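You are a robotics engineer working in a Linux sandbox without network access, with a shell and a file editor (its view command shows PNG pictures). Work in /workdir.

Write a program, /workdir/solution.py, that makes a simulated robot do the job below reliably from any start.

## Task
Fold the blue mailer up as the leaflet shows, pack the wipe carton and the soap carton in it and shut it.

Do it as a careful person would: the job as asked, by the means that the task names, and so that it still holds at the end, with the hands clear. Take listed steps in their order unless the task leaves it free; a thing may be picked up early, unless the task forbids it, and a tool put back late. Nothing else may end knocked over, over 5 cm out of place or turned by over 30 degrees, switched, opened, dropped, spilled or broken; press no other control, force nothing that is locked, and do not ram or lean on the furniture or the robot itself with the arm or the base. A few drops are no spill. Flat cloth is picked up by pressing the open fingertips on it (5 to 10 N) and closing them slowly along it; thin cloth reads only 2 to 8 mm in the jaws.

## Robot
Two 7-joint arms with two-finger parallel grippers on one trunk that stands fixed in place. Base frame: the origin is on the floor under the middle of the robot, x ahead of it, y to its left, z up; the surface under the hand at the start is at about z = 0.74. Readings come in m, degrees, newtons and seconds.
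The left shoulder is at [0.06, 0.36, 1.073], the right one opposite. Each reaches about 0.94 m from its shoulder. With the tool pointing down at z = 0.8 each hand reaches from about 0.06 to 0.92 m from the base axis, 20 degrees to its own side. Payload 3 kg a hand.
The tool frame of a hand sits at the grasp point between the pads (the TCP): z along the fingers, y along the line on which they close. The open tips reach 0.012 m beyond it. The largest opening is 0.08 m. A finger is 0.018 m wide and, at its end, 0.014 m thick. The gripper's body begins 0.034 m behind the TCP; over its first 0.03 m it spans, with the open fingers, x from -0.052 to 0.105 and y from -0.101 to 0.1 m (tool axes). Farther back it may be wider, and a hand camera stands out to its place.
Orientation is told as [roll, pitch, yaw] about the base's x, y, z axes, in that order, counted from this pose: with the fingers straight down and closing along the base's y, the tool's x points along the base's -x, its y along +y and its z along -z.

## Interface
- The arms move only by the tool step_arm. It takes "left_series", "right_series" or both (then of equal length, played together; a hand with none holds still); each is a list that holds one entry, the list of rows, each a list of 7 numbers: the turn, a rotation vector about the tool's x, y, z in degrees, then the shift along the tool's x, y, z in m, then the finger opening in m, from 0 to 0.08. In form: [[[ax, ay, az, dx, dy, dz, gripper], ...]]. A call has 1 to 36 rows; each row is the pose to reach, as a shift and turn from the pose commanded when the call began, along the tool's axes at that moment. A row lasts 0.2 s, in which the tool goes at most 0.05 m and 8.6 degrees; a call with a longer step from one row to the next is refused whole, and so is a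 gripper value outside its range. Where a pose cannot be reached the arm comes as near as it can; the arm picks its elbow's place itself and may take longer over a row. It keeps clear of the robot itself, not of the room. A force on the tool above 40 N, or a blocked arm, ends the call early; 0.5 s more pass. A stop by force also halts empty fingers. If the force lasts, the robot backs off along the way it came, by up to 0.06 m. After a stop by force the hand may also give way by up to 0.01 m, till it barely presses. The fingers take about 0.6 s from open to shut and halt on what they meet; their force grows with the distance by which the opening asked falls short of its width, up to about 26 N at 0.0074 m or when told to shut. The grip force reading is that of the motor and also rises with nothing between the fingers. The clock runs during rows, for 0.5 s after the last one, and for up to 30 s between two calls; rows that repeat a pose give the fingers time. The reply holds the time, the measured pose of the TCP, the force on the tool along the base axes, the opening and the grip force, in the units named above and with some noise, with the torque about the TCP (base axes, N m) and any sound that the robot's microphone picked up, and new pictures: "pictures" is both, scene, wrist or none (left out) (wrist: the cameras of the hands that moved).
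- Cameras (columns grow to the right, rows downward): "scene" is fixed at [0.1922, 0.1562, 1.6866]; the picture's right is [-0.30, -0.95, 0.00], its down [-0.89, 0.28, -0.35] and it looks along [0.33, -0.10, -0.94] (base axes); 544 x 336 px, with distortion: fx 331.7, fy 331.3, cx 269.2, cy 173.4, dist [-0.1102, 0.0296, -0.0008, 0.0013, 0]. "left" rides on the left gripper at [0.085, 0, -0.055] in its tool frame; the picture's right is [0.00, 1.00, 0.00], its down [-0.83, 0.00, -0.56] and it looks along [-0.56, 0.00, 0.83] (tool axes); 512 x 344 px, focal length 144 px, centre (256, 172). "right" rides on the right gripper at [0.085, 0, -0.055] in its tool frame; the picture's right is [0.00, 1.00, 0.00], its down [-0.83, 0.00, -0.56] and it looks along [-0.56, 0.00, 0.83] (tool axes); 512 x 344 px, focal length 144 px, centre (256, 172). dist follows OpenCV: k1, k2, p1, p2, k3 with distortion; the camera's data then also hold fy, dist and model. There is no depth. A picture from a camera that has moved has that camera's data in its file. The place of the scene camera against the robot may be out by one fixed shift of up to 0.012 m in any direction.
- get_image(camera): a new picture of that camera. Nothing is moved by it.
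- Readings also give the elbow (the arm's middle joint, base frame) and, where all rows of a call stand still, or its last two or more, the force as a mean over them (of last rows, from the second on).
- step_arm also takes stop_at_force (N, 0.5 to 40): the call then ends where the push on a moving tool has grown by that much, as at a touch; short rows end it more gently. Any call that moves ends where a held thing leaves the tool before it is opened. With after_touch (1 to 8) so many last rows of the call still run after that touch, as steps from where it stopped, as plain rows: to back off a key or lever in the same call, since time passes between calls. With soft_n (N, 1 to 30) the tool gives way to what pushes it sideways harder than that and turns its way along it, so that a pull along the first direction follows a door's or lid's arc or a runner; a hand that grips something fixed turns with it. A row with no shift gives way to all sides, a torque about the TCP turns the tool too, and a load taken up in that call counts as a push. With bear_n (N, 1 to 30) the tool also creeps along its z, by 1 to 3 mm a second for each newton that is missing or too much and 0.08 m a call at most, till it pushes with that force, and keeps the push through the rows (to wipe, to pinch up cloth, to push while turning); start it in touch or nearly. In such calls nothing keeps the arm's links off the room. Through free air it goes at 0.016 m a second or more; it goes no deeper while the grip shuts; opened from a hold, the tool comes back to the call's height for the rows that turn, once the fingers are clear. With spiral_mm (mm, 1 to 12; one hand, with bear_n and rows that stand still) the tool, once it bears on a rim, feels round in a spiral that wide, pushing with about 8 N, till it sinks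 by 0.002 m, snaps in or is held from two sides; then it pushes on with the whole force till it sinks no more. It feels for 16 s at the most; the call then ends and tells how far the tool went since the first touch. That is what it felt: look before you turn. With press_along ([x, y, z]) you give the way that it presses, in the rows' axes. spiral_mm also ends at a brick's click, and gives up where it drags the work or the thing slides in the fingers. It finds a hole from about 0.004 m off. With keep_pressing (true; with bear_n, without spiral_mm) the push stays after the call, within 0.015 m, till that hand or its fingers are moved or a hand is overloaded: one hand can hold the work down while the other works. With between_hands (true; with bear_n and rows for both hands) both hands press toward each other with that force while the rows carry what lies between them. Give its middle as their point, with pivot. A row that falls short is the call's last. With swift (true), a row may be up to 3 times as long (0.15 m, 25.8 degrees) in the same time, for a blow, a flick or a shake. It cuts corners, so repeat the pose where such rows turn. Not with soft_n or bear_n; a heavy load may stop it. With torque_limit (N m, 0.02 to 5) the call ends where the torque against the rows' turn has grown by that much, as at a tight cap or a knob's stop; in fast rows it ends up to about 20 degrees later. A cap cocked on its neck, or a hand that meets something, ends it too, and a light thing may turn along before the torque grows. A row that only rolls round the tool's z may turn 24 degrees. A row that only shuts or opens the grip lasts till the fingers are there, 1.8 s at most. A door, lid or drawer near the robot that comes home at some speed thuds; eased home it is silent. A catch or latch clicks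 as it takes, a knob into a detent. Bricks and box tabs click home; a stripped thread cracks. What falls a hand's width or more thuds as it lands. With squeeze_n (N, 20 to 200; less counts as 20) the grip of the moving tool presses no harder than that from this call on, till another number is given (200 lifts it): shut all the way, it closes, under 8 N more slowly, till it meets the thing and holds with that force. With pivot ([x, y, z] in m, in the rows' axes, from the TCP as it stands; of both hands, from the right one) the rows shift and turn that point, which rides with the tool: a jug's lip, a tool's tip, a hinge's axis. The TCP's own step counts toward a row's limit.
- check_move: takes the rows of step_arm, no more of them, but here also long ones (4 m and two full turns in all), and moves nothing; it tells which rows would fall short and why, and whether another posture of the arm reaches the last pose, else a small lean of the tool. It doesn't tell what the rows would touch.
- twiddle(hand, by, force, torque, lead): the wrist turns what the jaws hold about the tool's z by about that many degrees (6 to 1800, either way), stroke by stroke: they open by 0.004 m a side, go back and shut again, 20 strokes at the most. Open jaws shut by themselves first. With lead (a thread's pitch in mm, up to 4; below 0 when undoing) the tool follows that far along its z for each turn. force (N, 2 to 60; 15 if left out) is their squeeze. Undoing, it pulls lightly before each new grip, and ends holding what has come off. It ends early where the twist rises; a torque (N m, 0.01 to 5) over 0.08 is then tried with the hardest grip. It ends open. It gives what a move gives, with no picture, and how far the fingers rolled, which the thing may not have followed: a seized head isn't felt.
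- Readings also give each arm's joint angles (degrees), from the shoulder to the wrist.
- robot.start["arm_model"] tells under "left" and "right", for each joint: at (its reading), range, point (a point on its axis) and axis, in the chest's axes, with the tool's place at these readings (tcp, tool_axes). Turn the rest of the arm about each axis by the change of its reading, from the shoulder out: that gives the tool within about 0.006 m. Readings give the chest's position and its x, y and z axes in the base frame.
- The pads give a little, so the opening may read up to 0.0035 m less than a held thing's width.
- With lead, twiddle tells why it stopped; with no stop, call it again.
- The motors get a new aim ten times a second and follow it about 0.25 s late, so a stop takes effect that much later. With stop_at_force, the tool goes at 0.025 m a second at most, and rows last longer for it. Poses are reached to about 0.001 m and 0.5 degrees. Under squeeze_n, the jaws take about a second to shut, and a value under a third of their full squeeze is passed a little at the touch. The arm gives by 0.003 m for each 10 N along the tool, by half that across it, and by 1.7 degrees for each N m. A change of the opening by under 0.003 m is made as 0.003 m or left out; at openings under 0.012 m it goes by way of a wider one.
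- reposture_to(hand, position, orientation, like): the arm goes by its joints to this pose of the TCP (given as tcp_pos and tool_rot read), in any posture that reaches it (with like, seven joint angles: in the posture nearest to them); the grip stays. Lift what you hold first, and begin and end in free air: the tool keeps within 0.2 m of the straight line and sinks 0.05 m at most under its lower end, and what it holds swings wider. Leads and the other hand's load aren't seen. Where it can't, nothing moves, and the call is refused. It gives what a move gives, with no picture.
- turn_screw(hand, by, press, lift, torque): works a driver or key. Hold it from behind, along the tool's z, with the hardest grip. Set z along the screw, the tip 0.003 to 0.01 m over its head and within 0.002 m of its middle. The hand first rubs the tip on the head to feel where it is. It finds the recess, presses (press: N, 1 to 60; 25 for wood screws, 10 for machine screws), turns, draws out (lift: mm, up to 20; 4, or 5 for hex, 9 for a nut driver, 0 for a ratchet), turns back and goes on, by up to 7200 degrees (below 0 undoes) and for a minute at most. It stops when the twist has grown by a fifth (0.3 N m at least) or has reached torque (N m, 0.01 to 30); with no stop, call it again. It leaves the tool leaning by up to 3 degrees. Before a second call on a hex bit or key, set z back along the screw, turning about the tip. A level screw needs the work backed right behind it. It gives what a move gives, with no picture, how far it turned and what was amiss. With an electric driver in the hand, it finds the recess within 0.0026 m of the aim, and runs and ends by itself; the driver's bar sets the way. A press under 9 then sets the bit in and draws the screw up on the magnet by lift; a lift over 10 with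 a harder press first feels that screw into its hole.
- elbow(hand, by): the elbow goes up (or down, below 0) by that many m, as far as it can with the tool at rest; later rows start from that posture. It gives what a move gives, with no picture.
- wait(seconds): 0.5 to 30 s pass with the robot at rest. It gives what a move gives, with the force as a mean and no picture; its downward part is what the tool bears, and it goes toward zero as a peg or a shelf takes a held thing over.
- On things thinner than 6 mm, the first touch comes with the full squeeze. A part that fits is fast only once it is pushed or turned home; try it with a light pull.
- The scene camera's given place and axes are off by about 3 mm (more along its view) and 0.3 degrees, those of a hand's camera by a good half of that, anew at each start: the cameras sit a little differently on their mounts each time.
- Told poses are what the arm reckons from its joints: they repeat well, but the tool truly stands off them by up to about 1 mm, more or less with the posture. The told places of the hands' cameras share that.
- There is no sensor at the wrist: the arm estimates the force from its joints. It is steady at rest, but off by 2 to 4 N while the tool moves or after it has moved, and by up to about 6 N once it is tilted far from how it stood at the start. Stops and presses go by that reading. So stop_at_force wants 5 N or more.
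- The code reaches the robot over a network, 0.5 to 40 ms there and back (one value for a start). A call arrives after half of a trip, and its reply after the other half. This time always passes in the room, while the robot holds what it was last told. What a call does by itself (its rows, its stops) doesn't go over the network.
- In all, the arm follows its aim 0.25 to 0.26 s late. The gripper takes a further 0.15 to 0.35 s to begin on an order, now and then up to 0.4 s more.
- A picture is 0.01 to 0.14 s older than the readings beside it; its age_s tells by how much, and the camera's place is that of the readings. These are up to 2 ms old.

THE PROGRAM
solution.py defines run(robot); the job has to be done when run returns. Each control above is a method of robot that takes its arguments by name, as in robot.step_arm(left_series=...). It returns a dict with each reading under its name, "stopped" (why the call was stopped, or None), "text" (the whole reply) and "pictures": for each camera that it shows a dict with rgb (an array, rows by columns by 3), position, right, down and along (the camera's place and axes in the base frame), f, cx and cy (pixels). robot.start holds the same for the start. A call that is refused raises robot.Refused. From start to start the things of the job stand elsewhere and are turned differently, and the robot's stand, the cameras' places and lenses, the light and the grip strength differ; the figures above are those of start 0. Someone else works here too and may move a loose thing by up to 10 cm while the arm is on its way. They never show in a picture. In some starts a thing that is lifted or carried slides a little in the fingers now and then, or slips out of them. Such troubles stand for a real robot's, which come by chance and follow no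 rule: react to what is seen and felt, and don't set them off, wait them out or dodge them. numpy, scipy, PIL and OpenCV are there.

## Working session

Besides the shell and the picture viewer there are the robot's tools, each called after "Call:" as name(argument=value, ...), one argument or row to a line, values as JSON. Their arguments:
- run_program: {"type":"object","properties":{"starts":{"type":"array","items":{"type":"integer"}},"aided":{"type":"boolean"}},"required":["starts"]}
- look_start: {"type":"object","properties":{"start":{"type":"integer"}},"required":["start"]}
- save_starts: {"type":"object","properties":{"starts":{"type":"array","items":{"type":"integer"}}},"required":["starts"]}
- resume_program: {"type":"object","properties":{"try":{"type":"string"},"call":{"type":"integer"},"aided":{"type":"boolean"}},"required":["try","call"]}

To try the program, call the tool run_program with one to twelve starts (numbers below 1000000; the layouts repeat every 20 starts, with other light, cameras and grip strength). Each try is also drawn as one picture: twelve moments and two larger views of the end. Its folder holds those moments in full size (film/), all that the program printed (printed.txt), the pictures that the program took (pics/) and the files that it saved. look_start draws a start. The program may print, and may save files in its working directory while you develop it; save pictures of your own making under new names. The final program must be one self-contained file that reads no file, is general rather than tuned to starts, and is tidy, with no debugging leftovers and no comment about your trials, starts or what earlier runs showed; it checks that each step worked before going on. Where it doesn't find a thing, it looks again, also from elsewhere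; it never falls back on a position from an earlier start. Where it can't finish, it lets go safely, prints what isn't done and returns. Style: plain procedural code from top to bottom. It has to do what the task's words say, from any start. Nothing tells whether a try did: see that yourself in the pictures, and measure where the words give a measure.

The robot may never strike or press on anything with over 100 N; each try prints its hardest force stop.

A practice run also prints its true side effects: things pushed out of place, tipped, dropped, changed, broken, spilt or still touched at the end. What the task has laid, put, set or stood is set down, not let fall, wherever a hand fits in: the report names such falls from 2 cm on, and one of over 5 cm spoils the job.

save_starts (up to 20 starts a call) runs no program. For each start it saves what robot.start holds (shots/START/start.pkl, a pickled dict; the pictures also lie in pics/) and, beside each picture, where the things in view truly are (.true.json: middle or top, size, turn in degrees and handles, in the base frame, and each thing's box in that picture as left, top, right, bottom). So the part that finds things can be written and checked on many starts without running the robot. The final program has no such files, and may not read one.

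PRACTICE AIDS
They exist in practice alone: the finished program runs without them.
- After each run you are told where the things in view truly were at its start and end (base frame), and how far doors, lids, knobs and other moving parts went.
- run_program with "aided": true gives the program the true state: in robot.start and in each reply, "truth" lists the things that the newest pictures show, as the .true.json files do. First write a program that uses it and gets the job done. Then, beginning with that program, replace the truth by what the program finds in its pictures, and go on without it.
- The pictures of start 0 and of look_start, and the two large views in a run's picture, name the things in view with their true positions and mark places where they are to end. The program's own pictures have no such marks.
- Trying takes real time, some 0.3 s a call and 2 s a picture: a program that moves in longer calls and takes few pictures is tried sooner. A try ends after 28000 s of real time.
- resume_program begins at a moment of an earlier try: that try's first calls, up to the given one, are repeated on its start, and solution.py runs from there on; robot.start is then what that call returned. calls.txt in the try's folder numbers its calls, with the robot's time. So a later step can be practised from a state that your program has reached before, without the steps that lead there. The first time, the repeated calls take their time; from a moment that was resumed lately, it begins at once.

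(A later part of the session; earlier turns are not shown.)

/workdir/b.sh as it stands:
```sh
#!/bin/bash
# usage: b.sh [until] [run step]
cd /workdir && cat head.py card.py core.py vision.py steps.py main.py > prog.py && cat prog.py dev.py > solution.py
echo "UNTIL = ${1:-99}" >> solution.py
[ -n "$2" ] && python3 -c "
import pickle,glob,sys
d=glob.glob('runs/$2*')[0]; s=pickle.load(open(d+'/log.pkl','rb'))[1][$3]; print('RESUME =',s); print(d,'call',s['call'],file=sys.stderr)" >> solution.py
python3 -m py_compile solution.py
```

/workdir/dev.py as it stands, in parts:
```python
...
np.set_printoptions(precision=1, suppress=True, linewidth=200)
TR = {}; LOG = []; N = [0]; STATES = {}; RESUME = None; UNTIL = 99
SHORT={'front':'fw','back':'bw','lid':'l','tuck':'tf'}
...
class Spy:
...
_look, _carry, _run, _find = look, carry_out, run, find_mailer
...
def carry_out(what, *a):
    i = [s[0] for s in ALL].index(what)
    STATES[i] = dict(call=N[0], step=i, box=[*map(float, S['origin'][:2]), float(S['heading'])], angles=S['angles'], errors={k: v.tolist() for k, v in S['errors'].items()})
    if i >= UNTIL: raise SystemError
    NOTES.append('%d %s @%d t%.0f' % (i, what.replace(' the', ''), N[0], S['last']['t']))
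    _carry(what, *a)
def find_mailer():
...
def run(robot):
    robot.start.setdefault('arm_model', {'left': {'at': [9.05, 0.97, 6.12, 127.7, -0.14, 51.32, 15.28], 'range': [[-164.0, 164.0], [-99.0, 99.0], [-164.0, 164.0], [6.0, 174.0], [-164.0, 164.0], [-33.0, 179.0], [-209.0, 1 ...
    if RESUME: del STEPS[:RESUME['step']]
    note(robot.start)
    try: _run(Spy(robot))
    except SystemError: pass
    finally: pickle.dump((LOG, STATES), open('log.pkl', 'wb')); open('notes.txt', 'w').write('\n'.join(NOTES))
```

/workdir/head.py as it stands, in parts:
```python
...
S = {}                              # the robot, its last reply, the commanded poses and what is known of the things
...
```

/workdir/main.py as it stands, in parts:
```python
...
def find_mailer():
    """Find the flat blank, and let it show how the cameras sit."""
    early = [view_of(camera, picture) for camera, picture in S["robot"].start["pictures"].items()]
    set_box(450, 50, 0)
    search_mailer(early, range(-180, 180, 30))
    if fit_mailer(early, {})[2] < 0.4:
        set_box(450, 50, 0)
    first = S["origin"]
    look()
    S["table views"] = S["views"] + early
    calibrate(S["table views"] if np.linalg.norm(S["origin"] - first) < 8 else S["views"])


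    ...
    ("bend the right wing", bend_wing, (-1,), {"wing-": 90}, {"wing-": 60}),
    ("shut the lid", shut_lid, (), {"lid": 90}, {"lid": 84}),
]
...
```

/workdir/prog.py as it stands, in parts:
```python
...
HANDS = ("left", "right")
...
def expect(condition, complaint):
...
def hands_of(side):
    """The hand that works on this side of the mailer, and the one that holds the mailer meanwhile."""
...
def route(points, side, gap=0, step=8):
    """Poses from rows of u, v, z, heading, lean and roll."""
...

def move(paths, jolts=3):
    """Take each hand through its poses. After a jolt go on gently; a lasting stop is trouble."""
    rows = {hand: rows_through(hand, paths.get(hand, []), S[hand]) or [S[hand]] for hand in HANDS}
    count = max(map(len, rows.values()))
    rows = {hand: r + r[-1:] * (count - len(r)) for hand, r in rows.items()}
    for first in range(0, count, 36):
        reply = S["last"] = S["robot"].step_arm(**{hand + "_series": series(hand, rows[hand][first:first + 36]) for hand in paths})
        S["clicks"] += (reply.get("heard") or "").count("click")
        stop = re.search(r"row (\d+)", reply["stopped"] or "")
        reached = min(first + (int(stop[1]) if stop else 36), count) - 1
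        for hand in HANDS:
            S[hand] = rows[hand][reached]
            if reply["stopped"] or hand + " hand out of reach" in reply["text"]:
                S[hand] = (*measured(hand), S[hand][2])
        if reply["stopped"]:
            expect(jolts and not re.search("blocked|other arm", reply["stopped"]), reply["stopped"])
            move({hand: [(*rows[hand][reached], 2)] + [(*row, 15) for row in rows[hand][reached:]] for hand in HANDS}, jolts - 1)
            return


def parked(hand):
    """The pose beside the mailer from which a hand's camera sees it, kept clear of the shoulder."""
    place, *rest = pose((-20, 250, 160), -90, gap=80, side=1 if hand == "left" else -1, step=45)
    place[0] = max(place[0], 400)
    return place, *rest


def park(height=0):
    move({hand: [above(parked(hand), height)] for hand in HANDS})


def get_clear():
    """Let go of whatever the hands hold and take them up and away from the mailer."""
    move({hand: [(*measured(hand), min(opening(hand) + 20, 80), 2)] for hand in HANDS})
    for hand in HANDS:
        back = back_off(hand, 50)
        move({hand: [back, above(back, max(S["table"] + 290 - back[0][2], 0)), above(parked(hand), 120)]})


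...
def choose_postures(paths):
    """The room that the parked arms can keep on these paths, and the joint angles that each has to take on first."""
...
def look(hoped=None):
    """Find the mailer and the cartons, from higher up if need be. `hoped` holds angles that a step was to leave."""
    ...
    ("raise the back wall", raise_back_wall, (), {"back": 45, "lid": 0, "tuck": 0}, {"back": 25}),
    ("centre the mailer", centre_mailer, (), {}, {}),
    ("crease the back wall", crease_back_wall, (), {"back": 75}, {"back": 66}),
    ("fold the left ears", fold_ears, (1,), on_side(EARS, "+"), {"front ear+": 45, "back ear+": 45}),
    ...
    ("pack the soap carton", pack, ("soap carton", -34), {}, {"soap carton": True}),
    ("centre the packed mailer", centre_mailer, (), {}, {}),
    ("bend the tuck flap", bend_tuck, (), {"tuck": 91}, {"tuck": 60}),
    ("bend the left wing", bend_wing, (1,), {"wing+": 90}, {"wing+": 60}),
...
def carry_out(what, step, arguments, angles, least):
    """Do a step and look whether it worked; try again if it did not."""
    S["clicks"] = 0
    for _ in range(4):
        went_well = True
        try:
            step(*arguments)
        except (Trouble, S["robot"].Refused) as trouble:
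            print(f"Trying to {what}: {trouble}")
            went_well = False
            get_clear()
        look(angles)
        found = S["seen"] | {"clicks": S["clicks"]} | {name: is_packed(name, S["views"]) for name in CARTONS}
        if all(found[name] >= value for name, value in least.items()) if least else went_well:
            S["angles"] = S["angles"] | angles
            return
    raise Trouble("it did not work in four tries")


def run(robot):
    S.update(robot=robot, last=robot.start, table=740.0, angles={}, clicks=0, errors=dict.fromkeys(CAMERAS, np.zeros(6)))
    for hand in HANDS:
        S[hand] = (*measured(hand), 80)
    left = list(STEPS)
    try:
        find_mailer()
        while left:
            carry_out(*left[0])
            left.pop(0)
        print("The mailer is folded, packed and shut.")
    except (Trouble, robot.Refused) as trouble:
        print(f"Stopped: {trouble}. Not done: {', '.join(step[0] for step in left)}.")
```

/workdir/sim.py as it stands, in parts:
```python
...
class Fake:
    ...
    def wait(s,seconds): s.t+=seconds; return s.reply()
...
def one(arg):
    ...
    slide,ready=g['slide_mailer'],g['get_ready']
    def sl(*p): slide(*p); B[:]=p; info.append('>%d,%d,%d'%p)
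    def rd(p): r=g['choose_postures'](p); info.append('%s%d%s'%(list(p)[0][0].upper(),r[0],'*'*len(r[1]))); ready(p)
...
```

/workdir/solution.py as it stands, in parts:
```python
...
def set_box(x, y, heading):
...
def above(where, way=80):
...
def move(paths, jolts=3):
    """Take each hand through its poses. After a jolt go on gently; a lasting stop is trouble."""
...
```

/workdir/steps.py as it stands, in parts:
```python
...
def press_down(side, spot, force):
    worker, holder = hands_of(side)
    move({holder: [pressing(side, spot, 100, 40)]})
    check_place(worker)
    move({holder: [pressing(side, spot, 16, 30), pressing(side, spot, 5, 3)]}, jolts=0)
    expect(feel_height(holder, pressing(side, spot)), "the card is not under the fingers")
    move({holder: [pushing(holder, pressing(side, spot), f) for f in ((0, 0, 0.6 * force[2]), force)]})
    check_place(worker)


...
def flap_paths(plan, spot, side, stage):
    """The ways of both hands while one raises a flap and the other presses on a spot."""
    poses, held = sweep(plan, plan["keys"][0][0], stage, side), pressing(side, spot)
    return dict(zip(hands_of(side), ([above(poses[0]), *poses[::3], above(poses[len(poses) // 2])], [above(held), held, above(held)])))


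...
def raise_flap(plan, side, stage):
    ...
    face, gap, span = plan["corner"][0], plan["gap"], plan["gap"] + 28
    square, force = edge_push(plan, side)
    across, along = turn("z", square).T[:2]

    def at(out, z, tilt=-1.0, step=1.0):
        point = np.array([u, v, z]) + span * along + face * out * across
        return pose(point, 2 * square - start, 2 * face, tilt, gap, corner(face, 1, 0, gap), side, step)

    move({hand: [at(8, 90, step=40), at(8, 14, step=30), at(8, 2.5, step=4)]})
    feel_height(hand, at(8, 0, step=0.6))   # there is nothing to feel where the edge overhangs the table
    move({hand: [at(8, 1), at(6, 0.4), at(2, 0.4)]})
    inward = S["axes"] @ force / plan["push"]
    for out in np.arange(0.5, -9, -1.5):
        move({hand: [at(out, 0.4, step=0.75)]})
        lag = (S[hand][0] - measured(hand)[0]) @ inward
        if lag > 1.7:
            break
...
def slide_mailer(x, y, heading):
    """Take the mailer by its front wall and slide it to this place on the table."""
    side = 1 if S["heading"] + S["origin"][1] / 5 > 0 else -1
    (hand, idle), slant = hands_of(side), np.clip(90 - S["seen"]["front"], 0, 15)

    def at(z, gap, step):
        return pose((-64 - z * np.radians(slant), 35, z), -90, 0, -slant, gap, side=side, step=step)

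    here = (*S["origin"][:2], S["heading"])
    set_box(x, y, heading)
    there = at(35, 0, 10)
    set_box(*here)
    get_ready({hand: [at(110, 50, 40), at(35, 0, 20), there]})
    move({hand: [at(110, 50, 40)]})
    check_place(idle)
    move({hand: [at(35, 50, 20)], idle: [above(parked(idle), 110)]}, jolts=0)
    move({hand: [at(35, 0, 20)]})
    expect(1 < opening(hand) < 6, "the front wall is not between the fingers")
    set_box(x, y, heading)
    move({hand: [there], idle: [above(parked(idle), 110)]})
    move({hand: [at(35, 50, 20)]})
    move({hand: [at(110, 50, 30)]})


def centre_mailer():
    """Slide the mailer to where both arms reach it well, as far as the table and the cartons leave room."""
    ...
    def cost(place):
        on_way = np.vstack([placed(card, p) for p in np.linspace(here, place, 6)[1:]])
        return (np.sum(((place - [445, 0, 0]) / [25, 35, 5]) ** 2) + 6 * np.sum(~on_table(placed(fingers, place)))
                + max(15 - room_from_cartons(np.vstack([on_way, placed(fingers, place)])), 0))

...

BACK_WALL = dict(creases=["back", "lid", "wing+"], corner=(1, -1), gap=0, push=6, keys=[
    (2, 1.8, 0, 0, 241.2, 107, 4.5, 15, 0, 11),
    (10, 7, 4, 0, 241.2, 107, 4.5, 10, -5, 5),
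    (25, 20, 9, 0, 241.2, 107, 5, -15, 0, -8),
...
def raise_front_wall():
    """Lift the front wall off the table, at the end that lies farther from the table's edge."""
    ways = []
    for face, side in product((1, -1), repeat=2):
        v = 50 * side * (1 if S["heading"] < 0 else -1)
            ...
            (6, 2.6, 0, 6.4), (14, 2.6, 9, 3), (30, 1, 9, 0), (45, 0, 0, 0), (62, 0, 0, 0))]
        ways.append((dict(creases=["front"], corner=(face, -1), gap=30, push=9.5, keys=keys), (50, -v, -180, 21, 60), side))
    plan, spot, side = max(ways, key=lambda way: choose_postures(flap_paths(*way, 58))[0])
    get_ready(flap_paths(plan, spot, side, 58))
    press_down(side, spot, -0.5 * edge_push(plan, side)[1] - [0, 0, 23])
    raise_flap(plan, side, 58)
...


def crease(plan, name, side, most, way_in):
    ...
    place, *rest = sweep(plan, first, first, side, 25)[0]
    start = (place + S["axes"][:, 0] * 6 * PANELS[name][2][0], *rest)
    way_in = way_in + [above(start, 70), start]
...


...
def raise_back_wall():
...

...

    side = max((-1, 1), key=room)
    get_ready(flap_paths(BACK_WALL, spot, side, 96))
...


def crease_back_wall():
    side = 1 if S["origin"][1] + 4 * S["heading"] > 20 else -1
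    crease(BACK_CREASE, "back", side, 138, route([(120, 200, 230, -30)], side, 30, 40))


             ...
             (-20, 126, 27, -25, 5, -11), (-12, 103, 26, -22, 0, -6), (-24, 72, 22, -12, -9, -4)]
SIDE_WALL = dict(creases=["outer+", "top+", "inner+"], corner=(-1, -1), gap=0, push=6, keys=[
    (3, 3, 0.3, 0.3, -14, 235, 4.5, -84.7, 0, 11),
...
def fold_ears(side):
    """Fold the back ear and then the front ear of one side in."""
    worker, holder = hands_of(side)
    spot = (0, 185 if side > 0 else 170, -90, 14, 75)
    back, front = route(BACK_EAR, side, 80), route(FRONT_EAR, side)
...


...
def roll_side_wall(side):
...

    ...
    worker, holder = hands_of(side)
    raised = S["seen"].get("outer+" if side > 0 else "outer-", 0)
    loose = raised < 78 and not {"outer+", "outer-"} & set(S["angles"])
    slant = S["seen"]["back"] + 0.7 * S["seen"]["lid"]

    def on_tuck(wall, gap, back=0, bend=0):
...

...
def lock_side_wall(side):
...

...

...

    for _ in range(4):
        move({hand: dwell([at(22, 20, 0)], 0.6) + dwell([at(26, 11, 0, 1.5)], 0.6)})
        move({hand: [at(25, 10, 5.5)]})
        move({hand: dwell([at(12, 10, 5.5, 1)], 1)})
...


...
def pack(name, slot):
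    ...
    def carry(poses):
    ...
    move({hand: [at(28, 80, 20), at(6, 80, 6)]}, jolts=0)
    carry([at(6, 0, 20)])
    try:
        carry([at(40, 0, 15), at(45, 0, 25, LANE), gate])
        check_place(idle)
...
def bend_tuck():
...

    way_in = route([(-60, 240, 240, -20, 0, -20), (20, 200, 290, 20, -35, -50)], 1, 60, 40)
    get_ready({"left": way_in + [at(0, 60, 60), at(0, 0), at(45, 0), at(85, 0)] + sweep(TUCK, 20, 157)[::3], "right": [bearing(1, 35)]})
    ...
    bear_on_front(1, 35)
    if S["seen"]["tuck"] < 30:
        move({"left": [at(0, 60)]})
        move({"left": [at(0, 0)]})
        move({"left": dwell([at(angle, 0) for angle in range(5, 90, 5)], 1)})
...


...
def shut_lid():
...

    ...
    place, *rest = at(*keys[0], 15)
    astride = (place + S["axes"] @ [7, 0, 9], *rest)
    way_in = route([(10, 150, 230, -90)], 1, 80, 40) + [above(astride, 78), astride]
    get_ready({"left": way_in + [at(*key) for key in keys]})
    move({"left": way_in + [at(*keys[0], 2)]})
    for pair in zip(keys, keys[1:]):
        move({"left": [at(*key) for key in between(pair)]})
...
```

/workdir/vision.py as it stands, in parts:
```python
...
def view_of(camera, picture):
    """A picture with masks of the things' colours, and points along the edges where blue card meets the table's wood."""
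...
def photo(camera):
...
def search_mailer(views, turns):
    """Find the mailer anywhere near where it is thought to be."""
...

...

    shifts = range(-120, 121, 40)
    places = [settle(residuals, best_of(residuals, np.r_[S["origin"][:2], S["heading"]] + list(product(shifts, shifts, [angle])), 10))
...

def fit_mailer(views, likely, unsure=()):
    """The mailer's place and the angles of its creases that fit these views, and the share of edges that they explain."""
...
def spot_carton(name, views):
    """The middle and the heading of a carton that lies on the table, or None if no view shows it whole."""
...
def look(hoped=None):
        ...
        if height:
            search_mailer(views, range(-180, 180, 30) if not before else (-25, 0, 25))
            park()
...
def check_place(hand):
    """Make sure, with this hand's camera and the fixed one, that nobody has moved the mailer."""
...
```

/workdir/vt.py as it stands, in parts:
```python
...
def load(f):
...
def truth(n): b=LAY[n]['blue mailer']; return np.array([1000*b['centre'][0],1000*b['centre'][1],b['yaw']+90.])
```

```bash
cd /workdir && python3 - <<'E'
s=open('steps.py').read()
s=s.replace("(2, 1.8, 0, 0, 241.2, 107, 4.5, 15, 0, 11)","(2, 1.8, 0, 0, 241.2, 107, 4.5, 15, 0, 15)").replace("(10, 7, 4, 0, 241.2, 107, 4.5, 10, -5, 5)","(10, 7, 4, 0, 241.2, 107, 4.5, 10, -5, 6)")
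s=s.replace("(place - [445, 0, 0])","(place - MIDDLE)")
s=s.replace('''    move({"left": way_in + [at(*keys[0], 2)]})
''','''    move({"left": way_in[:-1]})
    check_place("right")
    move({"left": [way_in[-1], at(*keys[0], 2)]})
''')
s=s.replace("astride = (place + S","start = (place + S").replace("[above(astride, 78), astride]","[above(start, 78), start]")
open('steps.py','w').write(s)
s=open('head.py').read()
s=s.replace('''LEAD =''','''MIDDLE = (445, 0, 0)                # x, y and heading at which both arms reach the mailer best
LEAD =''')
open('head.py','w').write(s)
s=open('vision.py').read()
s=s.replace("range(-120, 121, 40)","range(-160, 161, 40)")
open('vision.py','w').write(s)
s=open('main.py').read()
s=s.replace('''    set_box(450, 50, 0)
    search''','''    set_box(*MIDDLE)
    search''').replace('''        set_box(450, 50, 0)
''','''        set_box(*MIDDLE)   # not seen yet: the hands look for it from both sides of the middle
''').replace('{"lid": 84}','{"lid": 86}')
open('main.py','w').write(s)
s=open('dev.py').read()
s=s.replace("    _carry(what, *a)","""    if FAKE and i not in (3, 11):
        d = np.random.default_rng(i + N[0]); b = d.uniform(0, 6.28); r = d.uniform(30, 100)
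        set_box(*(S['origin'][:2] + r * np.array([np.cos(b), np.sin(b)])), S['heading'] + d.uniform(-12, 12)); print(i, '%.0f@%.0f' % (r, np.degrees(b)), end=' ')
    _carry(what, *a)""").replace("UNTIL = 99","UNTIL = 99; FAKE = False",1).replace("try: _run(Spy(robot))","try: _run(Spy(robot)); l = TR.get('l'); S['robot'].wait(seconds=30); photo('scene'); print('lid', l, TR.get('l'))")
open('dev.py','w').write(s)
E
./b.sh; cat > t17.py <<'E'
from vt import *
def job(n):
    st=pickle.load(open(f'shots/{n}/start.pkl','rb')); set_box(*MIDDLE); t=time.process_time()
    views=[view_of(c,p) for c,p in st['pictures'].items()]; search_mailer(views,range(-180,180,30))
    return '%d:%.0f/%.2f/%.0fs'%(n,abs(np.r_[S['origin'][:2],S['heading']]-truth(n%20)).max(),fit_mailer(views,{})[2],time.process_time()-t)
import multiprocessing as mp
print(*mp.Pool(2).map(job,range(40)))
st=pickle.load(open('shots/0/start.pkl','rb')); set_box(*MIDDLE)
views=[view_of(c,dict(p,rgb=p['rgb']*0)) for c,p in st['pictures'].items()]; search_mailer(views,[0]); print(fit_mailer(views,{}),spot_carton('wipe carton',views))
E
OMP_NUM_THREADS=1 python3 t17.py 2>&1 | tail -5; echo "FAKE = True" >> solution.py
```

```text
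0:1/0.66/3s 1:1/0.69/3s 2:3/0.88/3s 3:1/0.85/3s 4:1/0.68/3s 5:1/0.72/3s 6:1/0.66/3s 7:2/0.65/3s 8:0/0.65/3s 9:1/0.68/3s 10:2/0.70/3s 11:3/0.69/3s 12:2/0.71/3s 13:133/0.14/3s 14:2/0.68/3s 15:2/0.80/3s 16:1/0.79/3s 17:1/0.76/3s 18:1/0.79/3s 19:1/0.85/3s 20:1/0.80/3s 21:1/0.89/3s 22:2/0.63/3s 23:4/0.79/3s 24:2/0.80/3s 25:1/0.66/3s 26:3/0.79/3s 27:1/0.69/3s 28:2/0.85/3s 29:2/0.62/3s 30:3/0.61/3s 31:2/0.65/3s 32:1/0.76/3s 33:1/0.74/3s 34:0/0.82/3s 35:4/0.63/3s 36:3/0.87/3s 37:2/0.76/3s 38:2/0.63/3s 39:1/0.81/3s
(array([ 285., -160.,    0.]), {}, np.float64(0.0)) None
```

```bash
cd /workdir && sed -i 's/range(-180, 180, 30)/range(-180, 180, 15)/' main.py vision.py t17.py && sed -i 's/if not before else (-25, 0, 25)/if not before else range(-45, 46, 15)/' vision.py && OMP_NUM_THREADS=1 python3 t17.py 2>&1 | tail -2; ./b.sh; echo "FAKE = True" >> solution.py
```

```text
0:1/0.66/3s 1:1/0.69/3s 2:3/0.88/3s 3:1/0.85/3s 4:1/0.68/3s 5:1/0.72/3s 6:1/0.66/3s 7:2/0.65/3s 8:0/0.65/3s 9:1/0.68/3s 10:2/0.70/3s 11:3/0.69/3s 12:2/0.71/3s 13:133/0.14/3s 14:2/0.68/3s 15:2/0.80/3s 16:1/0.79/3s 17:1/0.76/3s 18:1/0.79/3s 19:1/0.85/3s 20:1/0.80/3s 21:1/0.89/3s 22:2/0.63/3s 23:4/0.79/3s 24:2/0.80/3s 25:1/0.66/3s 26:3/0.79/3s 27:1/0.69/3s 28:2/0.85/3s 29:2/0.62/3s 30:3/0.61/3s 31:2/0.65/3s 32:1/0.76/3s 33:1/0.74/3s 34:0/0.82/3s 35:4/0.63/3s 36:3/0.87/3s 37:2/0.76/3s 38:2/0.63/3s 39:1/0.81/3s
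(array([ 285., -160.,    0.]), {}, np.float64(0.0)) None
```

Call:
run_program(
  starts=[217,218],
  aided=true,
)

```text
start 217: the program ran to its end; ended at 806 s after 433 calls; force stops 0; side effects: none; picture: runs/058_start217/film.png
truly, at the start (base frame, m): blue mailer middle [0.458, 0.027, 0.741], turned -109.0 degrees; wipe carton middle [0.642, 0.2, 0.749], turned -64.0 degrees; blue mailer inside top [0.462, 0.026, 0.743], turned -109.0 degrees; soap carton middle [0.648, -0.26, 0.749], turned -12.0 degrees; yellow t-shirt middle [0.571, 0.4, 0.772], its own corners (two of the hem, then the upper outer ends) [[0.492, 0.395, 0.741], [0.564, 0.404, 0.741], [0.62, 0.301, 0.741], [0.516, 0.476, 0.741]], the middle of its top edge [0.655, 0.377, 0.745], 20% lying open; blue mailer left inner wall middle [0.523, 0.221, 0.741], turned to 0.0 degrees (shut 90.0, open 0.0); blue mailer left wall top middle [0.512, 0.188, 0.741], turned to 0.0 degrees (shut 90.0, open 0.0); blue mailer left back ear middle [0.588, 0.119, 0.741], turned to 0.0 degrees (shut 90.0, open 0.0); blue mailer left outer wall middle [0.501, 0.155, 0.741], turned to 0.0 degrees (shut 90.0, open 0.0); blue mailer right back ear middle [0.507, -0.125, 0.741], turned to 0.0 degrees (shut 90.0, open 0.0); blue mailer right lid wing middle [0.602, -0.143, 0.741], turned to 0.0 degrees (shut 90.0, open 0.0); blue mailer right inner wall middle [0.393, -0.166, 0.741], turned to 0.0 degrees (shut 90.0, open 0.0); blue mailer right wall top middle [0.404, -0.134, 0.741], turned to 0.0 degrees (shut 90.0, open 0.0); blue mailer left lid wing middle [0.676, 0.076, 0.741], turned to 0.0 degrees (shut 90.0, open 0.0); blue mailer right outer wall middle [0.415, -0.101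, 0.741], turned to 0.0 degrees (shut 90.0, open 0.0); blue mailer left front ear middle [0.41, 0.179, 0.741], turned to -0.0 degrees (shut 90.0, open 0.0)
truly, at the end (base frame, m): blue mailer middle [0.572, -0.05, 0.741], turned -87.0 degrees; wipe carton middle [0.57, -0.009, 0.752], turned 7.0 degrees; blue mailer inside top [0.576, -0.049, 0.743], turned -87.0 degrees; soap carton middle [0.573, -0.084, 0.752], turned -4.0 degrees; blue mailer right lid wing middle [0.618, -0.163, 0.864], turned to 1.3 degrees (shut 90.0, open 0.0); blue mailer right wall top middle [0.577, -0.15, 0.805], turned to 87.7 degrees (shut 90.0, open 0.0); blue mailer right outer wall middle [0.577, -0.153, 0.773], turned to 89.6 degrees (shut 90.0, open 0.0); blue mailer right inner wall middle [0.576, -0.146, 0.774], turned to 91.6 degrees (shut 90.0, open 0.0); blue mailer tuck flap middle [0.584, -0.049, 0.949], turned to 0.4 degrees (shut 90.0, open 0.0); yellow t-shirt middle [0.571, 0.4, 0.772], its own corners (two of the hem, then the upper outer ends) [[0.492, 0.395, 0.741], [0.564, 0.404, 0.741], [0.62, 0.301, 0.741], [0.516, 0.476, 0.741]], the middle of its top edge [0.655, 0.377, 0.745], 20% lying open; blue mailer lid middle [0.614, -0.048, 0.863], turned to 18.1 degrees (shut 90.0, open 0.0); blue mailer front wall middle [0.508, -0.052, 0.773], turned to 89.7 degrees (shut 90.0, open 0.0); blue mailer left lid wing middle [0.608, 0.068, 0.864], turned to 1.3 degrees (shut 90.0, open 0.0); blue mailer back wall middle [0.635, -0.047, 0.773], turned to 91.2 degrees (shut 90.0, open 0.0); blue mailer left wall top middle [0.568, 0.051, 0.805], turned to 89.2 degrees (shut 90.0, open 0.0); blue mailer left outer wall middle [0.568, 0.054, 0.773], turned to 89.6 degrees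 (shut 90.0, open 0.0)
truly, parts that move: blue mailer left inner wall turns from 90 (shut) to 0 (open) degrees: 0 at the start, 0 to 109.7 on the way, 90.2 at the end; blue mailer left wall top turns from 90 (shut) to 0 (open) degrees: 0 at the start, -0.3 to 98.7 on the way, 89.2 at the end; blue mailer left back ear turns from 90 (shut) to 0 (open) degrees: 0 at the start, -3 to 144.8 on the way, 89.6 at the end; blue mailer left outer wall turns from 90 (shut) to 0 (open) degrees: 0 at the start, 0 to 90.1 on the way, 89.6 at the end; blue mailer right back ear turns from 90 (shut) to 0 (open) degrees: 0 at the start, -1.2 to 142.1 on the way, 89.6 at the end; blue mailer right lid wing turns from 90 (shut) to 0 (open) degrees: 0 at the start, 0 to 2.9 on the way, 1.3 at the end; blue mailer right inner wall turns from 90 (shut) to 0 (open) degrees: 0 at the start, 0 to 112.8 on the way, 91.6 at the end; blue mailer right wall top turns from 90 (shut) to 0 (open) degrees: 0 at the start, -0.3 to 96.9 on the way, 87.7 at the end
0 66@339 Trying to raise the front wall: the mailer has moved
1 67@206 Trying to crease the front wall: the mailer has moved
2 30@301 Trying to raise the back wall: the mailer has moved
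4 65@306 Trying to crease the back wall: the mailer has moved
5 88@112 Trying to fold the left ears: the mailer has moved
6 48@182 Trying to fold the right ears: the mailer has moved
7 79@136 Trying to roll the right wall: the mailer has moved
8 39@252 Trying to roll the left wall: the mailer has moved
9 67@17 Trying to pack the wipe carton: the mailer has moved
slid -1.0 10 92@333 Trying to pack the soap carton: the mailer has moved
slid 2.0 Trying to centre the packed mailer: the mailer has moved
Trying to centre the packed mailer: the mailer has moved
Trying to centre the packed mailer: the mailer has moved
Trying to centre the packed mailer: the mailer has moved
Stopped: it did not work in four tries. Not done: centre the packed mailer, bend the tuck flap, bend the left wing, bend the right wing, shut the lid.
lid 18.1 18.1

start 218: the program ran to its end; ended at 841 s after 453 calls; force stops 0; side effects: mailer flap is still touched; picture: runs/058_start218/film.png
truly, at the start (base frame, m): blue mailer middle [0.419, 0.086, 0.741], turned -104.0 degrees; wipe carton middle [0.641, 0.313, 0.749], turned 44.0 degrees; blue mailer inside top [0.423, 0.085, 0.743], turned -104.0 degrees; soap carton middle [0.57, -0.182, 0.749], turned 164.0 degrees; blue mailer right back ear middle [0.48, -0.062, 0.741], turned to 0.0 degrees (shut 90.0, open 0.0); blue mailer right lid wing middle [0.577, -0.072, 0.742], turned to 0.0 degrees (shut 90.0, open 0.0); blue mailer right outer wall middle [0.387, -0.045, 0.741], turned to 0.0 degrees (shut 90.0, open 0.0); blue mailer right wall top middle [0.378, -0.079, 0.741], turned to 0.0 degrees (shut 90.0, open 0.0); blue mailer right inner wall middle [0.37, -0.112, 0.741], turned to -0.0 degrees (shut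 90.0, open 0.0); blue mailer left inner wall middle [0.468, 0.284, 0.741], turned to 0.0 degrees (shut 90.0, open 0.0); blue mailer back wall middle [0.512, 0.063, 0.741], turned to 0.0 degrees (shut 90.0, open 0.0); blue mailer left wall top middle [0.459, 0.251, 0.741], turned to 0.0 degrees (shut 90.0, open 0.0); blue mailer lid middle [0.603, 0.041, 0.742], turned to 0.0 degrees (shut 90.0, open 0.0); blue mailer left outer wall middle [0.451, 0.217, 0.741], turned to 0.0 degrees (shut 90.0, open 0.0); blue mailer left back ear middle [0.541, 0.188, 0.741], turned to 0.0 degrees (shut 90.0, open 0.0); yellow t-shirt middle [0.521, 0.5, 0.772], its own corners (two of the hem, then the upper outer ends) [[0.442, 0.495, 0.741], [0.514, 0.504, 0.741], [0.57, 0.401, 0.741], [0.466, 0.576, 0.741]], the middle of its top edge [0.605, 0.477, 0.745], 20% lying open
truly, at the end (base frame, m): blue mailer middle [0.345, 0.143, 0.742], turned -168.0 degrees; wipe carton middle [0.378, 0.153, 0.752], turned 99.0 degrees; blue mailer inside top [0.345, 0.139, 0.743], turned -168.0 degrees; soap carton middle [0.57, -0.182, 0.749], turned 163.0 degrees; blue mailer lid middle [0.35, 0.119, 0.854], turned to 36.7 degrees (shut 90.0, open 0.0); blue mailer tuck flap middle [0.338, 0.173, 0.925], turned to 1.5 degrees (shut 90.0, open 0.0); blue mailer left lid wing middle [0.462, 0.144, 0.855], turned to 0.0 degrees (shut 90.0, open 0.0); blue mailer left wall top middle [0.442, 0.164, 0.805], turned to 90.2 degrees (shut 90.0, open 0.0); blue mailer back wall middle [0.358, 0.081, 0.773], turned to 91.2 degrees (shut 90.0, open 0.0); blue mailer left outer wall middle [0.446, 0.165, 0.773], turned to 89.6 degrees (shut 90.0, open 0.0); blue mailer front wall middle [0.331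, 0.205, 0.773], turned to 89.6 degrees (shut 90.0, open 0.0); blue mailer right wall top middle [0.247, 0.121, 0.805], turned to 87.7 degrees (shut 90.0, open 0.0); blue mailer right inner wall middle [0.25, 0.122, 0.774], turned to 91.7 degrees (shut 90.0, open 0.0); mailer leaflet middle [0.839, 0.063, 0.873], turned -91.0 degrees; yellow t-shirt middle [0.521, 0.5, 0.772], its own corners (two of the hem, then the upper outer ends) [[0.442, 0.495, 0.741], [0.514, 0.504, 0.741], [0.57, 0.401, 0.741], [0.466, 0.576, 0.741]], the middle of its top edge [0.605, 0.477, 0.745], 20% lying open
truly, parts that move: blue mailer right back ear turns from 90 (shut) to 0 (open) degrees: 0 at the start, -2.9 to 143.3 on the way, 89.6 at the end; blue mailer right lid wing turns from 90 (shut) to 0 (open) degrees: 0 at the start, -0.3 to 5.1 on the way, -0.3 at the end; blue mailer right outer wall turns from 90 (shut) to 0 (open) degrees: 0 at the start, 0 to 90.1 on the way, 89.6 at the end; blue mailer right wall top turns from 90 (shut) to 0 (open) degrees: 0 at the start, -0.4 to 91.7 on the way, 87.7 at the end; blue mailer right inner wall turns from 90 (shut) to 0 (open) degrees: -0 at the start, -0 to 112.2 on the way, 91.7 at the end; blue mailer left inner wall turns from 90 (shut) to 0 (open) degrees: 0 at the start, 0 to 109.3 on the way, 89 at the end; blue mailer back wall turns from 90 (shut) to 0 (open) degrees: 0 at the start, 0 to 136.5 on the way, 91.2 at the end; blue mailer left wall top turns from 90 (shut) to 0 (open) degrees: 0 at the start, -0.2 to 98.1 on the way, 90.2 at the end
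f reach, approached as far as the arm can: row 1 (row 1: the arm would meet the other arm; short by 0.021 m and 3.
 !32 right hand out of reach, approached as far as the arm can: row 1 (row 1: the arm would meet the other arm; short by 0.043 m and 7.
Trying to raise the front wall: row 1 steps farther than a row can; nothing moved
1 66@17 Trying to crease the front wall: the mailer has moved
2 60@243 Trying to raise the back wall: the mailer has moved
4 95@2 Trying to crease the back wall: the mailer has moved
5 77@207 Trying to fold the left ears: the mailer has moved
6 33@328 Trying to fold the right ears: the mailer has moved
7 76@73 Trying to roll the right wall: the mailer has moved
8 69@241 Trying to roll the left wall: the mailer has moved
9 34@284 Trying to pack the wipe carton: the mailer has moved
slid 2.0 10 86@154 Trying to pack the soap carton: the mailer has moved
Trying to pack the soap carton: the mailer has moved
 !424 right hand out of reach, approached as far as the arm can: row 7 (row 7: the arm would meet the other arm; short by 0.039 m and 5.
Trying to pack the soap carton: it found no way there; nothing moved
 !436 left hand out of reach, approached as far as the arm can: row 9 (row 9: the arm would meet the other arm; short by 0.019 m and 1.0
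 !437 left hand out of reach, approached as far as the arm can: row 2 (row 2: the arm would meet the other arm; short by 0.014 m and 0.0
 !439 left hand out of reach, approached as far as the arm can: row 1 (row 1: the arm would meet the other arm; short by 0.028 m and 0.0
 !441 left hand out of reach, approached as far as the arm can: row 1 (row 1: the arm would meet the other arm; short by 0.027 m and 0.0
 !443 left hand out of reach, approached as far as the arm can: row 1 (row 1: the arm would meet the other arm; short by 0.019 m and 0.0
 !444 left hand out of reach, approached as far as the arm can: row 1 (row 1: the arm would meet the other arm; short by 0.019 m and 0.0
Trying to pack the soap carton: the soap carton is not in the hand
 !446 left hand out of reach, approached as far as the arm can: row 1 (row 1: the arm would meet the other arm; short by 0.015 m and 0.0
 !447 right hand out of reach, approached as far as the arm can: row 1 (row 1: the arm would meet the other arm; short by 0.024 m and 0.
Stopped: it did not work in four tries. Not done: pack the soap carton, centre the packed mailer, bend the tuck flap, bend the left wing, bend the right wing, shut the lid.
lid 36.8 36.7
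```

```bash
cd /workdir && head -12 runs/058_start218/printed.txt | cut -c1-140; head -5 runs/058_start218/notes.txt; grep -A30 '^9 ' runs/058_start217/notes.txt; grep -A30 '^9 ' runs/058_start218/notes.txt; python3 - <<'E'
import pickle,numpy as np
L=pickle.load(open('/workdir/runs/058_start218/log.pkl','rb'))[0]
for e in L:
    if 17<=e['n']<=34 or 50<e['n']<56: r=e['r']; print(e['n'],[w for w in e['w'] if not w.startswith('move')][0],*[x for h in('left','right') for x in (np.round(1000*np.array(r[h+'_tcp_pos'])).astype(int),round(r[h+'_tool_rot'][2]),np.round(r[h+'_joint angles']).astype(int))])
E
```

```text
0 66@339 Trying to raise the front wall: the mailer has moved
 !29 right hand out of reach, approached as far as the arm can: row 7 (row 7: the arm would meet the other arm; short by 0.01 m and 2.0
 !30 right hand out of reach, approached as far as the arm can: row 7 (row 7: the arm would meet the other arm; short by 0.003 m and 0.
 !31 right hand out of reach, approached as far as the arm can: row 1 (row 1: the arm would meet the other arm; short by 0.021 m and 3.
 !32 right hand out of reach, approached as far as the arm can: row 1 (row 1: the arm would meet the other arm; short by 0.043 m and 7.
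Trying to raise the front wall: row 1 steps farther than a row can; nothing moved
1 66@17 Trying to crease the front wall: the mailer has moved
2 60@243 Trying to raise the back wall: the mailer has moved
4 95@2 Trying to crease the back wall: the mailer has moved
5 77@207 Trying to fold the left ears: the mailer has moved
6 33@328 Trying to fold the right ears: the mailer has moved
7 76@73 Trying to roll the right wall: the mailer has moved
   4 [422  85 -14] e [ 2.8 -1.4  0.2] q0.87 c2
0 raise front wall @4 t8
   17 [420  86 -13] e [0.7 0.3 0.5] fw -0/0 q0.95 c2
   40 [420  90 -14] e [1.1 0.7 0.4] fw -0/0 q0.95 c2
   64 [420  90 -13] e [0.9 0.7 0.6] fw 28/28 q0.95 c2
9 pack wipe carton @317 t614
   327 [446 -63  -7] e [ 0.3 -0.4  0.4] q0.91 c2
   350 [459 -62 -10] e [0.1 0.  0.4] q0.79 c2
10 pack soap carton @350 t661
   368 [477   7  -9] e [ 0.  -0.6  0.1] q0.88 c2
   391 [485   4  -5] e [ 0.7 -0.2  0.2] q0.91 c2
11 centre packed mailer @391 t725
   401 [498  25   2] e [ 0.8 -0.4 -0.3] q0.89 c2
   411 [518 -53   0] e [ 0.2 -1.   0.1] q0.91 c1
   421 [542  24   4] e [ 0.5  0.2 -0.2] q0.90 c2
   431 [572 -51   2] e [ 0.4 -1.  -0.7] q0.90 c1
9 pack wipe carton @344 t658
   367 [435  30   1] e [ 0.7  1.4 -0.1] q0.88 c2
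   387 [442  31   0] e [1.4 1.3 0.2] q0.89 c2
10 pack soap carton @387 t722
   410 [367  38 -41] e [0.9 0.8 0.7] q0.73 c2
   423 [344 150 -76] e [ 0.4  0.3 -0.1] q0.86 c1
   432 [348 140 -78] e [ 2.2 -0.2 -0.3] q0.77 c1
   451 [347 141 -77] e [ 2.3 -0.6  0.8] q0.62 c1
18 get_ready:277 [ 459  334 1062] -103 [-108   52  122  143  -44   76  -64] [ 452 -186  912] 88 [ 28  -4  -4 150   0  34 -64]
19 get_ready:278 [ 459  334 1062] -104 [-100   63  119  142  -52   85  -57] [ 452 -186  912] 88 [ 28  -4  -4 150   0  34 -64]
20 get_ready:280 [458 334 912] -104 [-96  61  96 150 -69  68 -53] [ 452 -186  913] 88 [ 28  -4  -4 150   0  34 -64]
21 press_down:547 [476 124 854] 166 [ -46   74   82  121  -62   86 -124] [ 452 -186  913] 88 [ 28  -4  -4 150   0  34 -64]
24 press_down:549 [476 124 759] 166 [ -42   79   71  119  -70   79 -124] [ 452 -186  912] 88 [ 28  -4  -4 150   0  34 -64]
25 feel_height:531 [476 124 757] 166 [ -42   79   71  119  -70   79 -124] [ 452 -186  913] 88 [ 28  -4  -4 150   0  34 -64]
26 press_down:551 [476 124 757] 166 [ -42   79   71  119  -71   79 -124] [ 452 -186  913] 88 [ 28  -4  -4 150   0  34 -64]
29 raise_flap:587 [476 124 757] 167 [ -42   79   71  119  -71   79 -124] [343  54 865] 139 [ 42  13  13 137  -2  31 -82]
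30 feel_height:531 [476 124 757] 167 [ -42   79   71  119  -71   79 -124] [342  54 864] 139 [ 42  13  13 137  -2  31 -82]
31 feel_height:531 [476 124 757] 167 [ -42   79   71  119  -71   79 -124] [342  54 864] 139 [ 42  13  13 137  -2  31 -82]
32 feel_height:531 [476 124 757] 167 [ -42   79   71  119  -71   79 -124] [342  54 864] 139 [ 42  13  13 137  -2  31 -82]
34 get_clear:203 [476 124 757] 166 [ -42   79   71  119  -71   79 -124] [342  54 865] 140 [ 42  13  13 137  -2  31 -83]
51 raise_flap:589 [476 128 757] 166 [ -42   78   71  119  -70   78 -124] [297 170 754] -11 [ 56  38   9 118  -8  24  82]
52 raise_flap:592 [476 128 757] 166 [ -42   78   71  119  -70   78 -124] [298 170 754] -11 [ 56  38   9 118  -8  24  81]
53 raise_flap:592 [476 128 757] 166 [ -42   78   71  119  -70   78 -124] [298 169 754] -11 [ 56  38   9 118  -8  24  81]
54 raise_flap:592 [476 128 757] 166 [ -42   78   71  119  -70   78 -124] [298 170 754] -11 [ 56  38   9 118  -8  24  81]
55 raise_flap:599 [476 128 757] 166 [ -42   78   71  119  -70   78 -124] [299 169 754] -11 [ 56  38   9 118  -8  24  81]
```

```bash
cd /workdir && python3 - <<'E'
s=open('steps.py').read()
s=s.replace('''    return dict(zip(hands_of(side), ([above(poses[0]), *poses[::3], above(poses[len(poses) // 2])], [above(held), held, above(held)])))''',
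'''    worker, holder = hands_of(side)
    return {worker: [*route(plan["way in"], side), above(poses[0]), *poses[::3], above(poses[len(poses) // 2])],
            holder: [above(held), held, above(held)]}''')
s=s.replace('''    move({hand: [at(8, 90, step=40), at(8, 14, step=30), at(8, 2.5, step=4)]})''','''    move({hand: route(plan["way in"], side, gap, 40) + [at(8, 90, step=40), at(8, 20, step=30), at(8, 2.5, step=4)]}, jolts=0)''')
s=s.replace('plan["way in"]','plan["way_in"]')
s=s.replace('corner=(1, -1), gap=0, push=6, keys','corner=(1, -1), gap=0, push=6, way_in=[], keys').replace('corner=(-1, -1), gap=0, push=6, keys','corner=(-1, -1), gap=0, push=6, way_in=[], keys')
s=s.replace('''        ways.append((dict(creases=["front"], corner=(face, -1), gap=30, push=9.5, keys=keys), (50, -v, -180, 21, 60), side))
    plan, spot, side = max(ways, key=lambda way: choose_postures(flap_paths(*way, 58))[0])
''','''        plan = dict(creases=["front"], corner=(face, -1), gap=30, push=9.5, way_in=[(-143, 50, 90, -90 - 90 * face)], keys=keys)
        ways.append((plan, (50, -v, -180, 21, 60), side))
    plan, spot, side = sorted(ways, key=lambda way: -choose_postures(flap_paths(*way, 58))[0])[S["failures"] // 2]
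''')
s=s.replace('''    """Lift the front wall off the table, at the end that lies farther from the table's edge."""''','''    """Lift the front wall off the table, at the end that lies farther from the table's edge.

    Either hand can do it with either face of its fingers; the way that leaves the arms most room comes first."""''')
s=s.replace("side = max((-1, 1), key=room)",'side = sorted((-1, 1), key=room, reverse=True)[S["failures"] // 3]')
s=s.replace('''    move({hand: [at(110, 50, 30)]})
''','''    move({hand: [at(110, 50, 30)]})
    look()
''')
s=s.replace('''S["heading"])
        look()
''','''S["heading"])
''')
s=s.replace('''def crease_back_wall():
''','''def crease_back_wall():
    centre_mailer()
''')
s=s.replace('''of one side in."""
''','''of one side in."""
    centre_mailer()
''')
s=s.replace('''    raised = S["seen"].get("outer+" if side > 0 else "outer-", 0)
''','''    raised = S["seen"].get("outer+" if side > 0 else "outer-", 0)
    if raised < 12:
        centre_mailer()
''')
s=s.replace('''    way_in = route([(-60, 240, 240''','''    if S["seen"]["tuck"] < 30:
        centre_mailer()
    way_in = route([(-60, 240, 240''')
s=s.replace('''    carry([at(6, 0, 20)])
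''','''    carry([at(6, 0, 20)])
    check_place(idle)
''')
open('steps.py','w').write(s)

s=open('core.py').read()
s=s.replace('''def move(paths, jolts=3):
    """Take each hand through its poses. After a jolt go on gently; a lasting stop is trouble."""''','''def move(paths, jolts=3, slack=20):
    """Take each hand through its poses. After a jolt go on gently; a lasting stop or a pose out of reach is trouble."""''')
s=s.replace('''            return


def parked''','''            return
        for hand in HANDS:
            expect(np.linalg.norm(S[hand][0] - rows[hand][reached][0]) < slack, f"the {hand} arm does not get there")


def parked''')
s=s.replace("for hand in HANDS})\n\n\ndef get_clear","for hand in HANDS}, slack=np.inf)\n\n\ndef get_clear")
s=s.replace("above(parked(hand), 120)]})","above(parked(hand), 120)]}, slack=np.inf)")
open('core.py','w').write(s)

s=open('main.py').read()
s=s.replace('''    ("centre the mailer", centre_mailer, (), {}, {}),
''','').replace('''    ("centre the packed mailer", centre_mailer, (), {}, {}),
''','')
s=s.replace('''    for _ in range(4):
        went_well = True
''','''    for failures in range(4):
        S["failures"] = failures
''').replace('''            went_well = False
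''','').replace(" if least else went_well:",":")
open('main.py','w').write(s)
s=open('dev.py').read()
s=s.replace("if FAKE and i not in (3, 11)","if FAKE and i in FAKE")
open('dev.py','w').write(s)
s=open('sim.py').read()
s=s.replace("clicks=0,","clicks=0,failures=0,").replace("def sl(*p): slide(*p); B[:]=p;","def sl(*p): B[:]=p; slide(*p);")
open('sim.py','w').write(s)
E
./b.sh; grep -n "slack" prog.py; time OMP_NUM_THREADS=1 python3 sim.py "range(20)" "range(14)" 2>&1 | tail -36 | cut -c1-210
```

```text
170:def move(paths, jolts=3, slack=20):
189:            expect(np.linalg.norm(S[hand][0] - rows[hand][reached][0]) < slack, f"the {hand} arm does not get there")
200:    move({hand: [above(parked(hand), height)] for hand in HANDS}, slack=np.inf)
208:        move({hand: [back, above(back, max(S["table"] + 290 - back[0][2], 0)), above(parked(hand), 120)]}, slack=np.inf)
0 | L5** | R23 | R37** | L32 >445,30,0 L33 | L10* | R24* | R22 | L25 | L21* | L26 >445,85,0 R32* | L25 >445,0,0 L25* | L28 | R22* | L32
1 | L22* | L31 | R29 | L32 >445,0,0 R36* | L18* | R18* | R27 | L22* | L17* | R23* | L24* | L24 | R23* | L35
2 | R19* | L22** | L21* | L23 >425,0,0 R26* | L10** | R10* | R24 | L18* | L16* | R26 >425,25,0 R18* | L23 >445,0,0 L25* | L28 | R23* | L33
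3 | L13** | R22** | R23* | R23* >445,0,0 R34 | L18** | R18* | R27 | L22* | R36 >445,-35,0 L26* | R19* | R32 >445,0,0 L22 | L24 | R23 | L34
4 | L24* | L27 | L29* | L30 >445,0,0 R36 | L18* | R18* | R27 | L22* | R36 >445,-25,0 L22* | R20* | L22* | L23 | R24* | L36
5 | R25* | R33 | L32 | L39 >445,0,0 R34 | L18* | R18* | R27 | L22* | L23* | R36 >445,25,0 R19* | L27* | L29 | R23** | L36
6 | L7** | R24 | R36** | L35 >445,15,0 R34 | L13 | R24 | R31 | L22** | L22* | L27 >445,70,0 R32* | L27 >445,0,0 L24* | L24 | R22* | L32
7 | R22** | R20** | R21* | L22 >445,-15,0 R32 | L22* | R14* | R30 | L21* | L18* | R15* | L23* | L26 | R23 | L34
8 | L15** | R24 | L24** | R25 >445,0,0 R25 | L18** | R18* | R27 | L22* | L15* | R23* | L25* | L28 | R25* | L35
9 | R21* | R19* | L22 | R27 >435,-15,4 R22 | L17* | R12* | R26 | L17* | L14* | L26 >431,29,4 R28* | L22 >445,0,0 L24* | L24 | R23* | L39
10 | L26* | L26 | R29 | R28 >425,-15,-8 R24* | R25 >435,0,0 L13* | R14* | R26 | L20* | L10* | R19* | L25* | L26 | R26** | L35
11 | L29** | R27 | L39 | R33 >445,0,0 R25* | L18** | R18* | R27 | L22* | L14* | R17* | L24* | L24 | R24* | L35
12 | L11** | R27* | L23* | R34 >445,30,-4 R33 | L13** | R24* | R30* | L27 | L25* | L33 >448,84,-4 R30* | L32 >445,0,0 L24* | L24 | R26** | L24
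13 | L24** | R23 | L23* | R24 >435,0,0 R31 | L14** | R14* | R26 | L20* | R31 >435,-55,0 L7* | R16* | R26 >435,0,0 L25* | L26 | R22* | L30
14 | L25* | R22 | R23* | L39 >445,0,0 R34* | L18** | R18* | R27 | L22* | L20* | R36 >445,25,0 R20* | L27* | L29 | R23** | L36
15 | R22* | R38 | L25* | L40 >445,0,0 R34* | L18** | R18* | R27 | L22* | L14* | R36 >445,25,0 R26* | L27* | L29 | R23* | L33
16 | L23** | R23* | L22* | R22 >445,0,0 R27 | L18** | R18* | R27 | L22* | R36 >445,-45,0 L28* | R31 >445,-10,0 R22* | L24* | L27 | R22* | L31
17 | L24** | R34 | L34* | R30 >425,0,0 R22 | L10** | R10* | R24 | L18* | L15* | R16* | R26 >445,0,0 L24* | L24 | R22* | L35
18 | R16* | R34 | L35 | L35 >435,30,0 L28* | L5* | R23* | R23* | L23 | L17* | L26 >435,75,0 R29* | L23 >445,0,0 L24* | L24 | R26** | L24
19 | L29** | R25* | R29* | R29 >445,0,0 R30 | L18* | R17 | R24 | L22* | L19* | R23* | L24* | L24 | R26** | L24
park     
0 raise front    q6l 6(3) lim 4(0),5(6),7(12) q6r 6(9),9(2) arms 15(7),16(5),16(12),18(9)
1 crease front   reach -7(7) q6l 8(11) shirt -23(0),-11(12),-11(17),-8(13) wipe 21(17),22(6),22(9),22(11) soap 17(10) arms -27(6),-22(0),-5(14),4(12)
2 raise back w   reach -7(0),-3(6),-1(17) lim 0(6),0(0) card -22(6),-22(0),-21(19),-21(4) leaf 2(12),22(8),23(17) q6r 7(6),8(3) arms 21(15)
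3 crease back    reach -1(2) q6l 1(17),4(9),8(8) leaf 8(3),16(8) shirt -11(13),11(8),11(3),23(7) wipe 21(4),21(3),23(9),24(7) soap 21(18)
4 fold left ea   card 20(12),20(0),20(6),20(14) shirt -20(13),6(8),6(3),16(7) wipe 4(3),6(4),14(10),16(16) soap 21(2),22(18),22(9) q6r 8(7)
5 fold right e   card 20(9),20(7),20(19),20(16) shirt 0(13) wipe 23(4),23(3) soap 7(18),10(9),13(2),21(10)
6 roll right w   
7 roll left wa   shirt -24(13),-11(3),-11(8),-1(7) arms 15(9),18(12),18(6),18(5)
8 pack wipe ca   reach -9(10),-1(8) lim 5(9),6(2),6(17),7(18) card -13(10),20(13),22(16),22(2) leaf -13(12),8(1),24(14) shirt -8(4),-2(5),-1(8),-1(11)
9 pack soap ca   lim 6(17),7(2) card 22(13),22(2),22(14),22(17) leaf 20(5) hcard 10(9),11(16),11(5),11(14)
10 bend tuck fl   lim 4(19),4(1),4(9),4(12) q6r 1(7),1(16),2(13),2(10) hcard 11(17),11(3),11(13),12(2)
11 bend left wi   reach -11(14),-11(5),-11(15),-8(8) lim 3(7),4(19),4(1),4(9) card -5(12),-2(9),-2(5),-2(3) shirt -30(13),-1(17),-1(19),-1(1) q6r 3(7),3(16),4(10),4(13)
12 bend right w   reach -5(9) q6l 1(14),1(5),3(10),4(18) lim 2(13),3(6),3(0),3(2) card -2(7),-2(3),-2(11),-2(2)
13 shut lid   q6l 7(19),7(12),7(18) card 19(5),19(14),19(15),19(16)
real	3m2.611s
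user	5m31.978s
sys	0m0.146s
```

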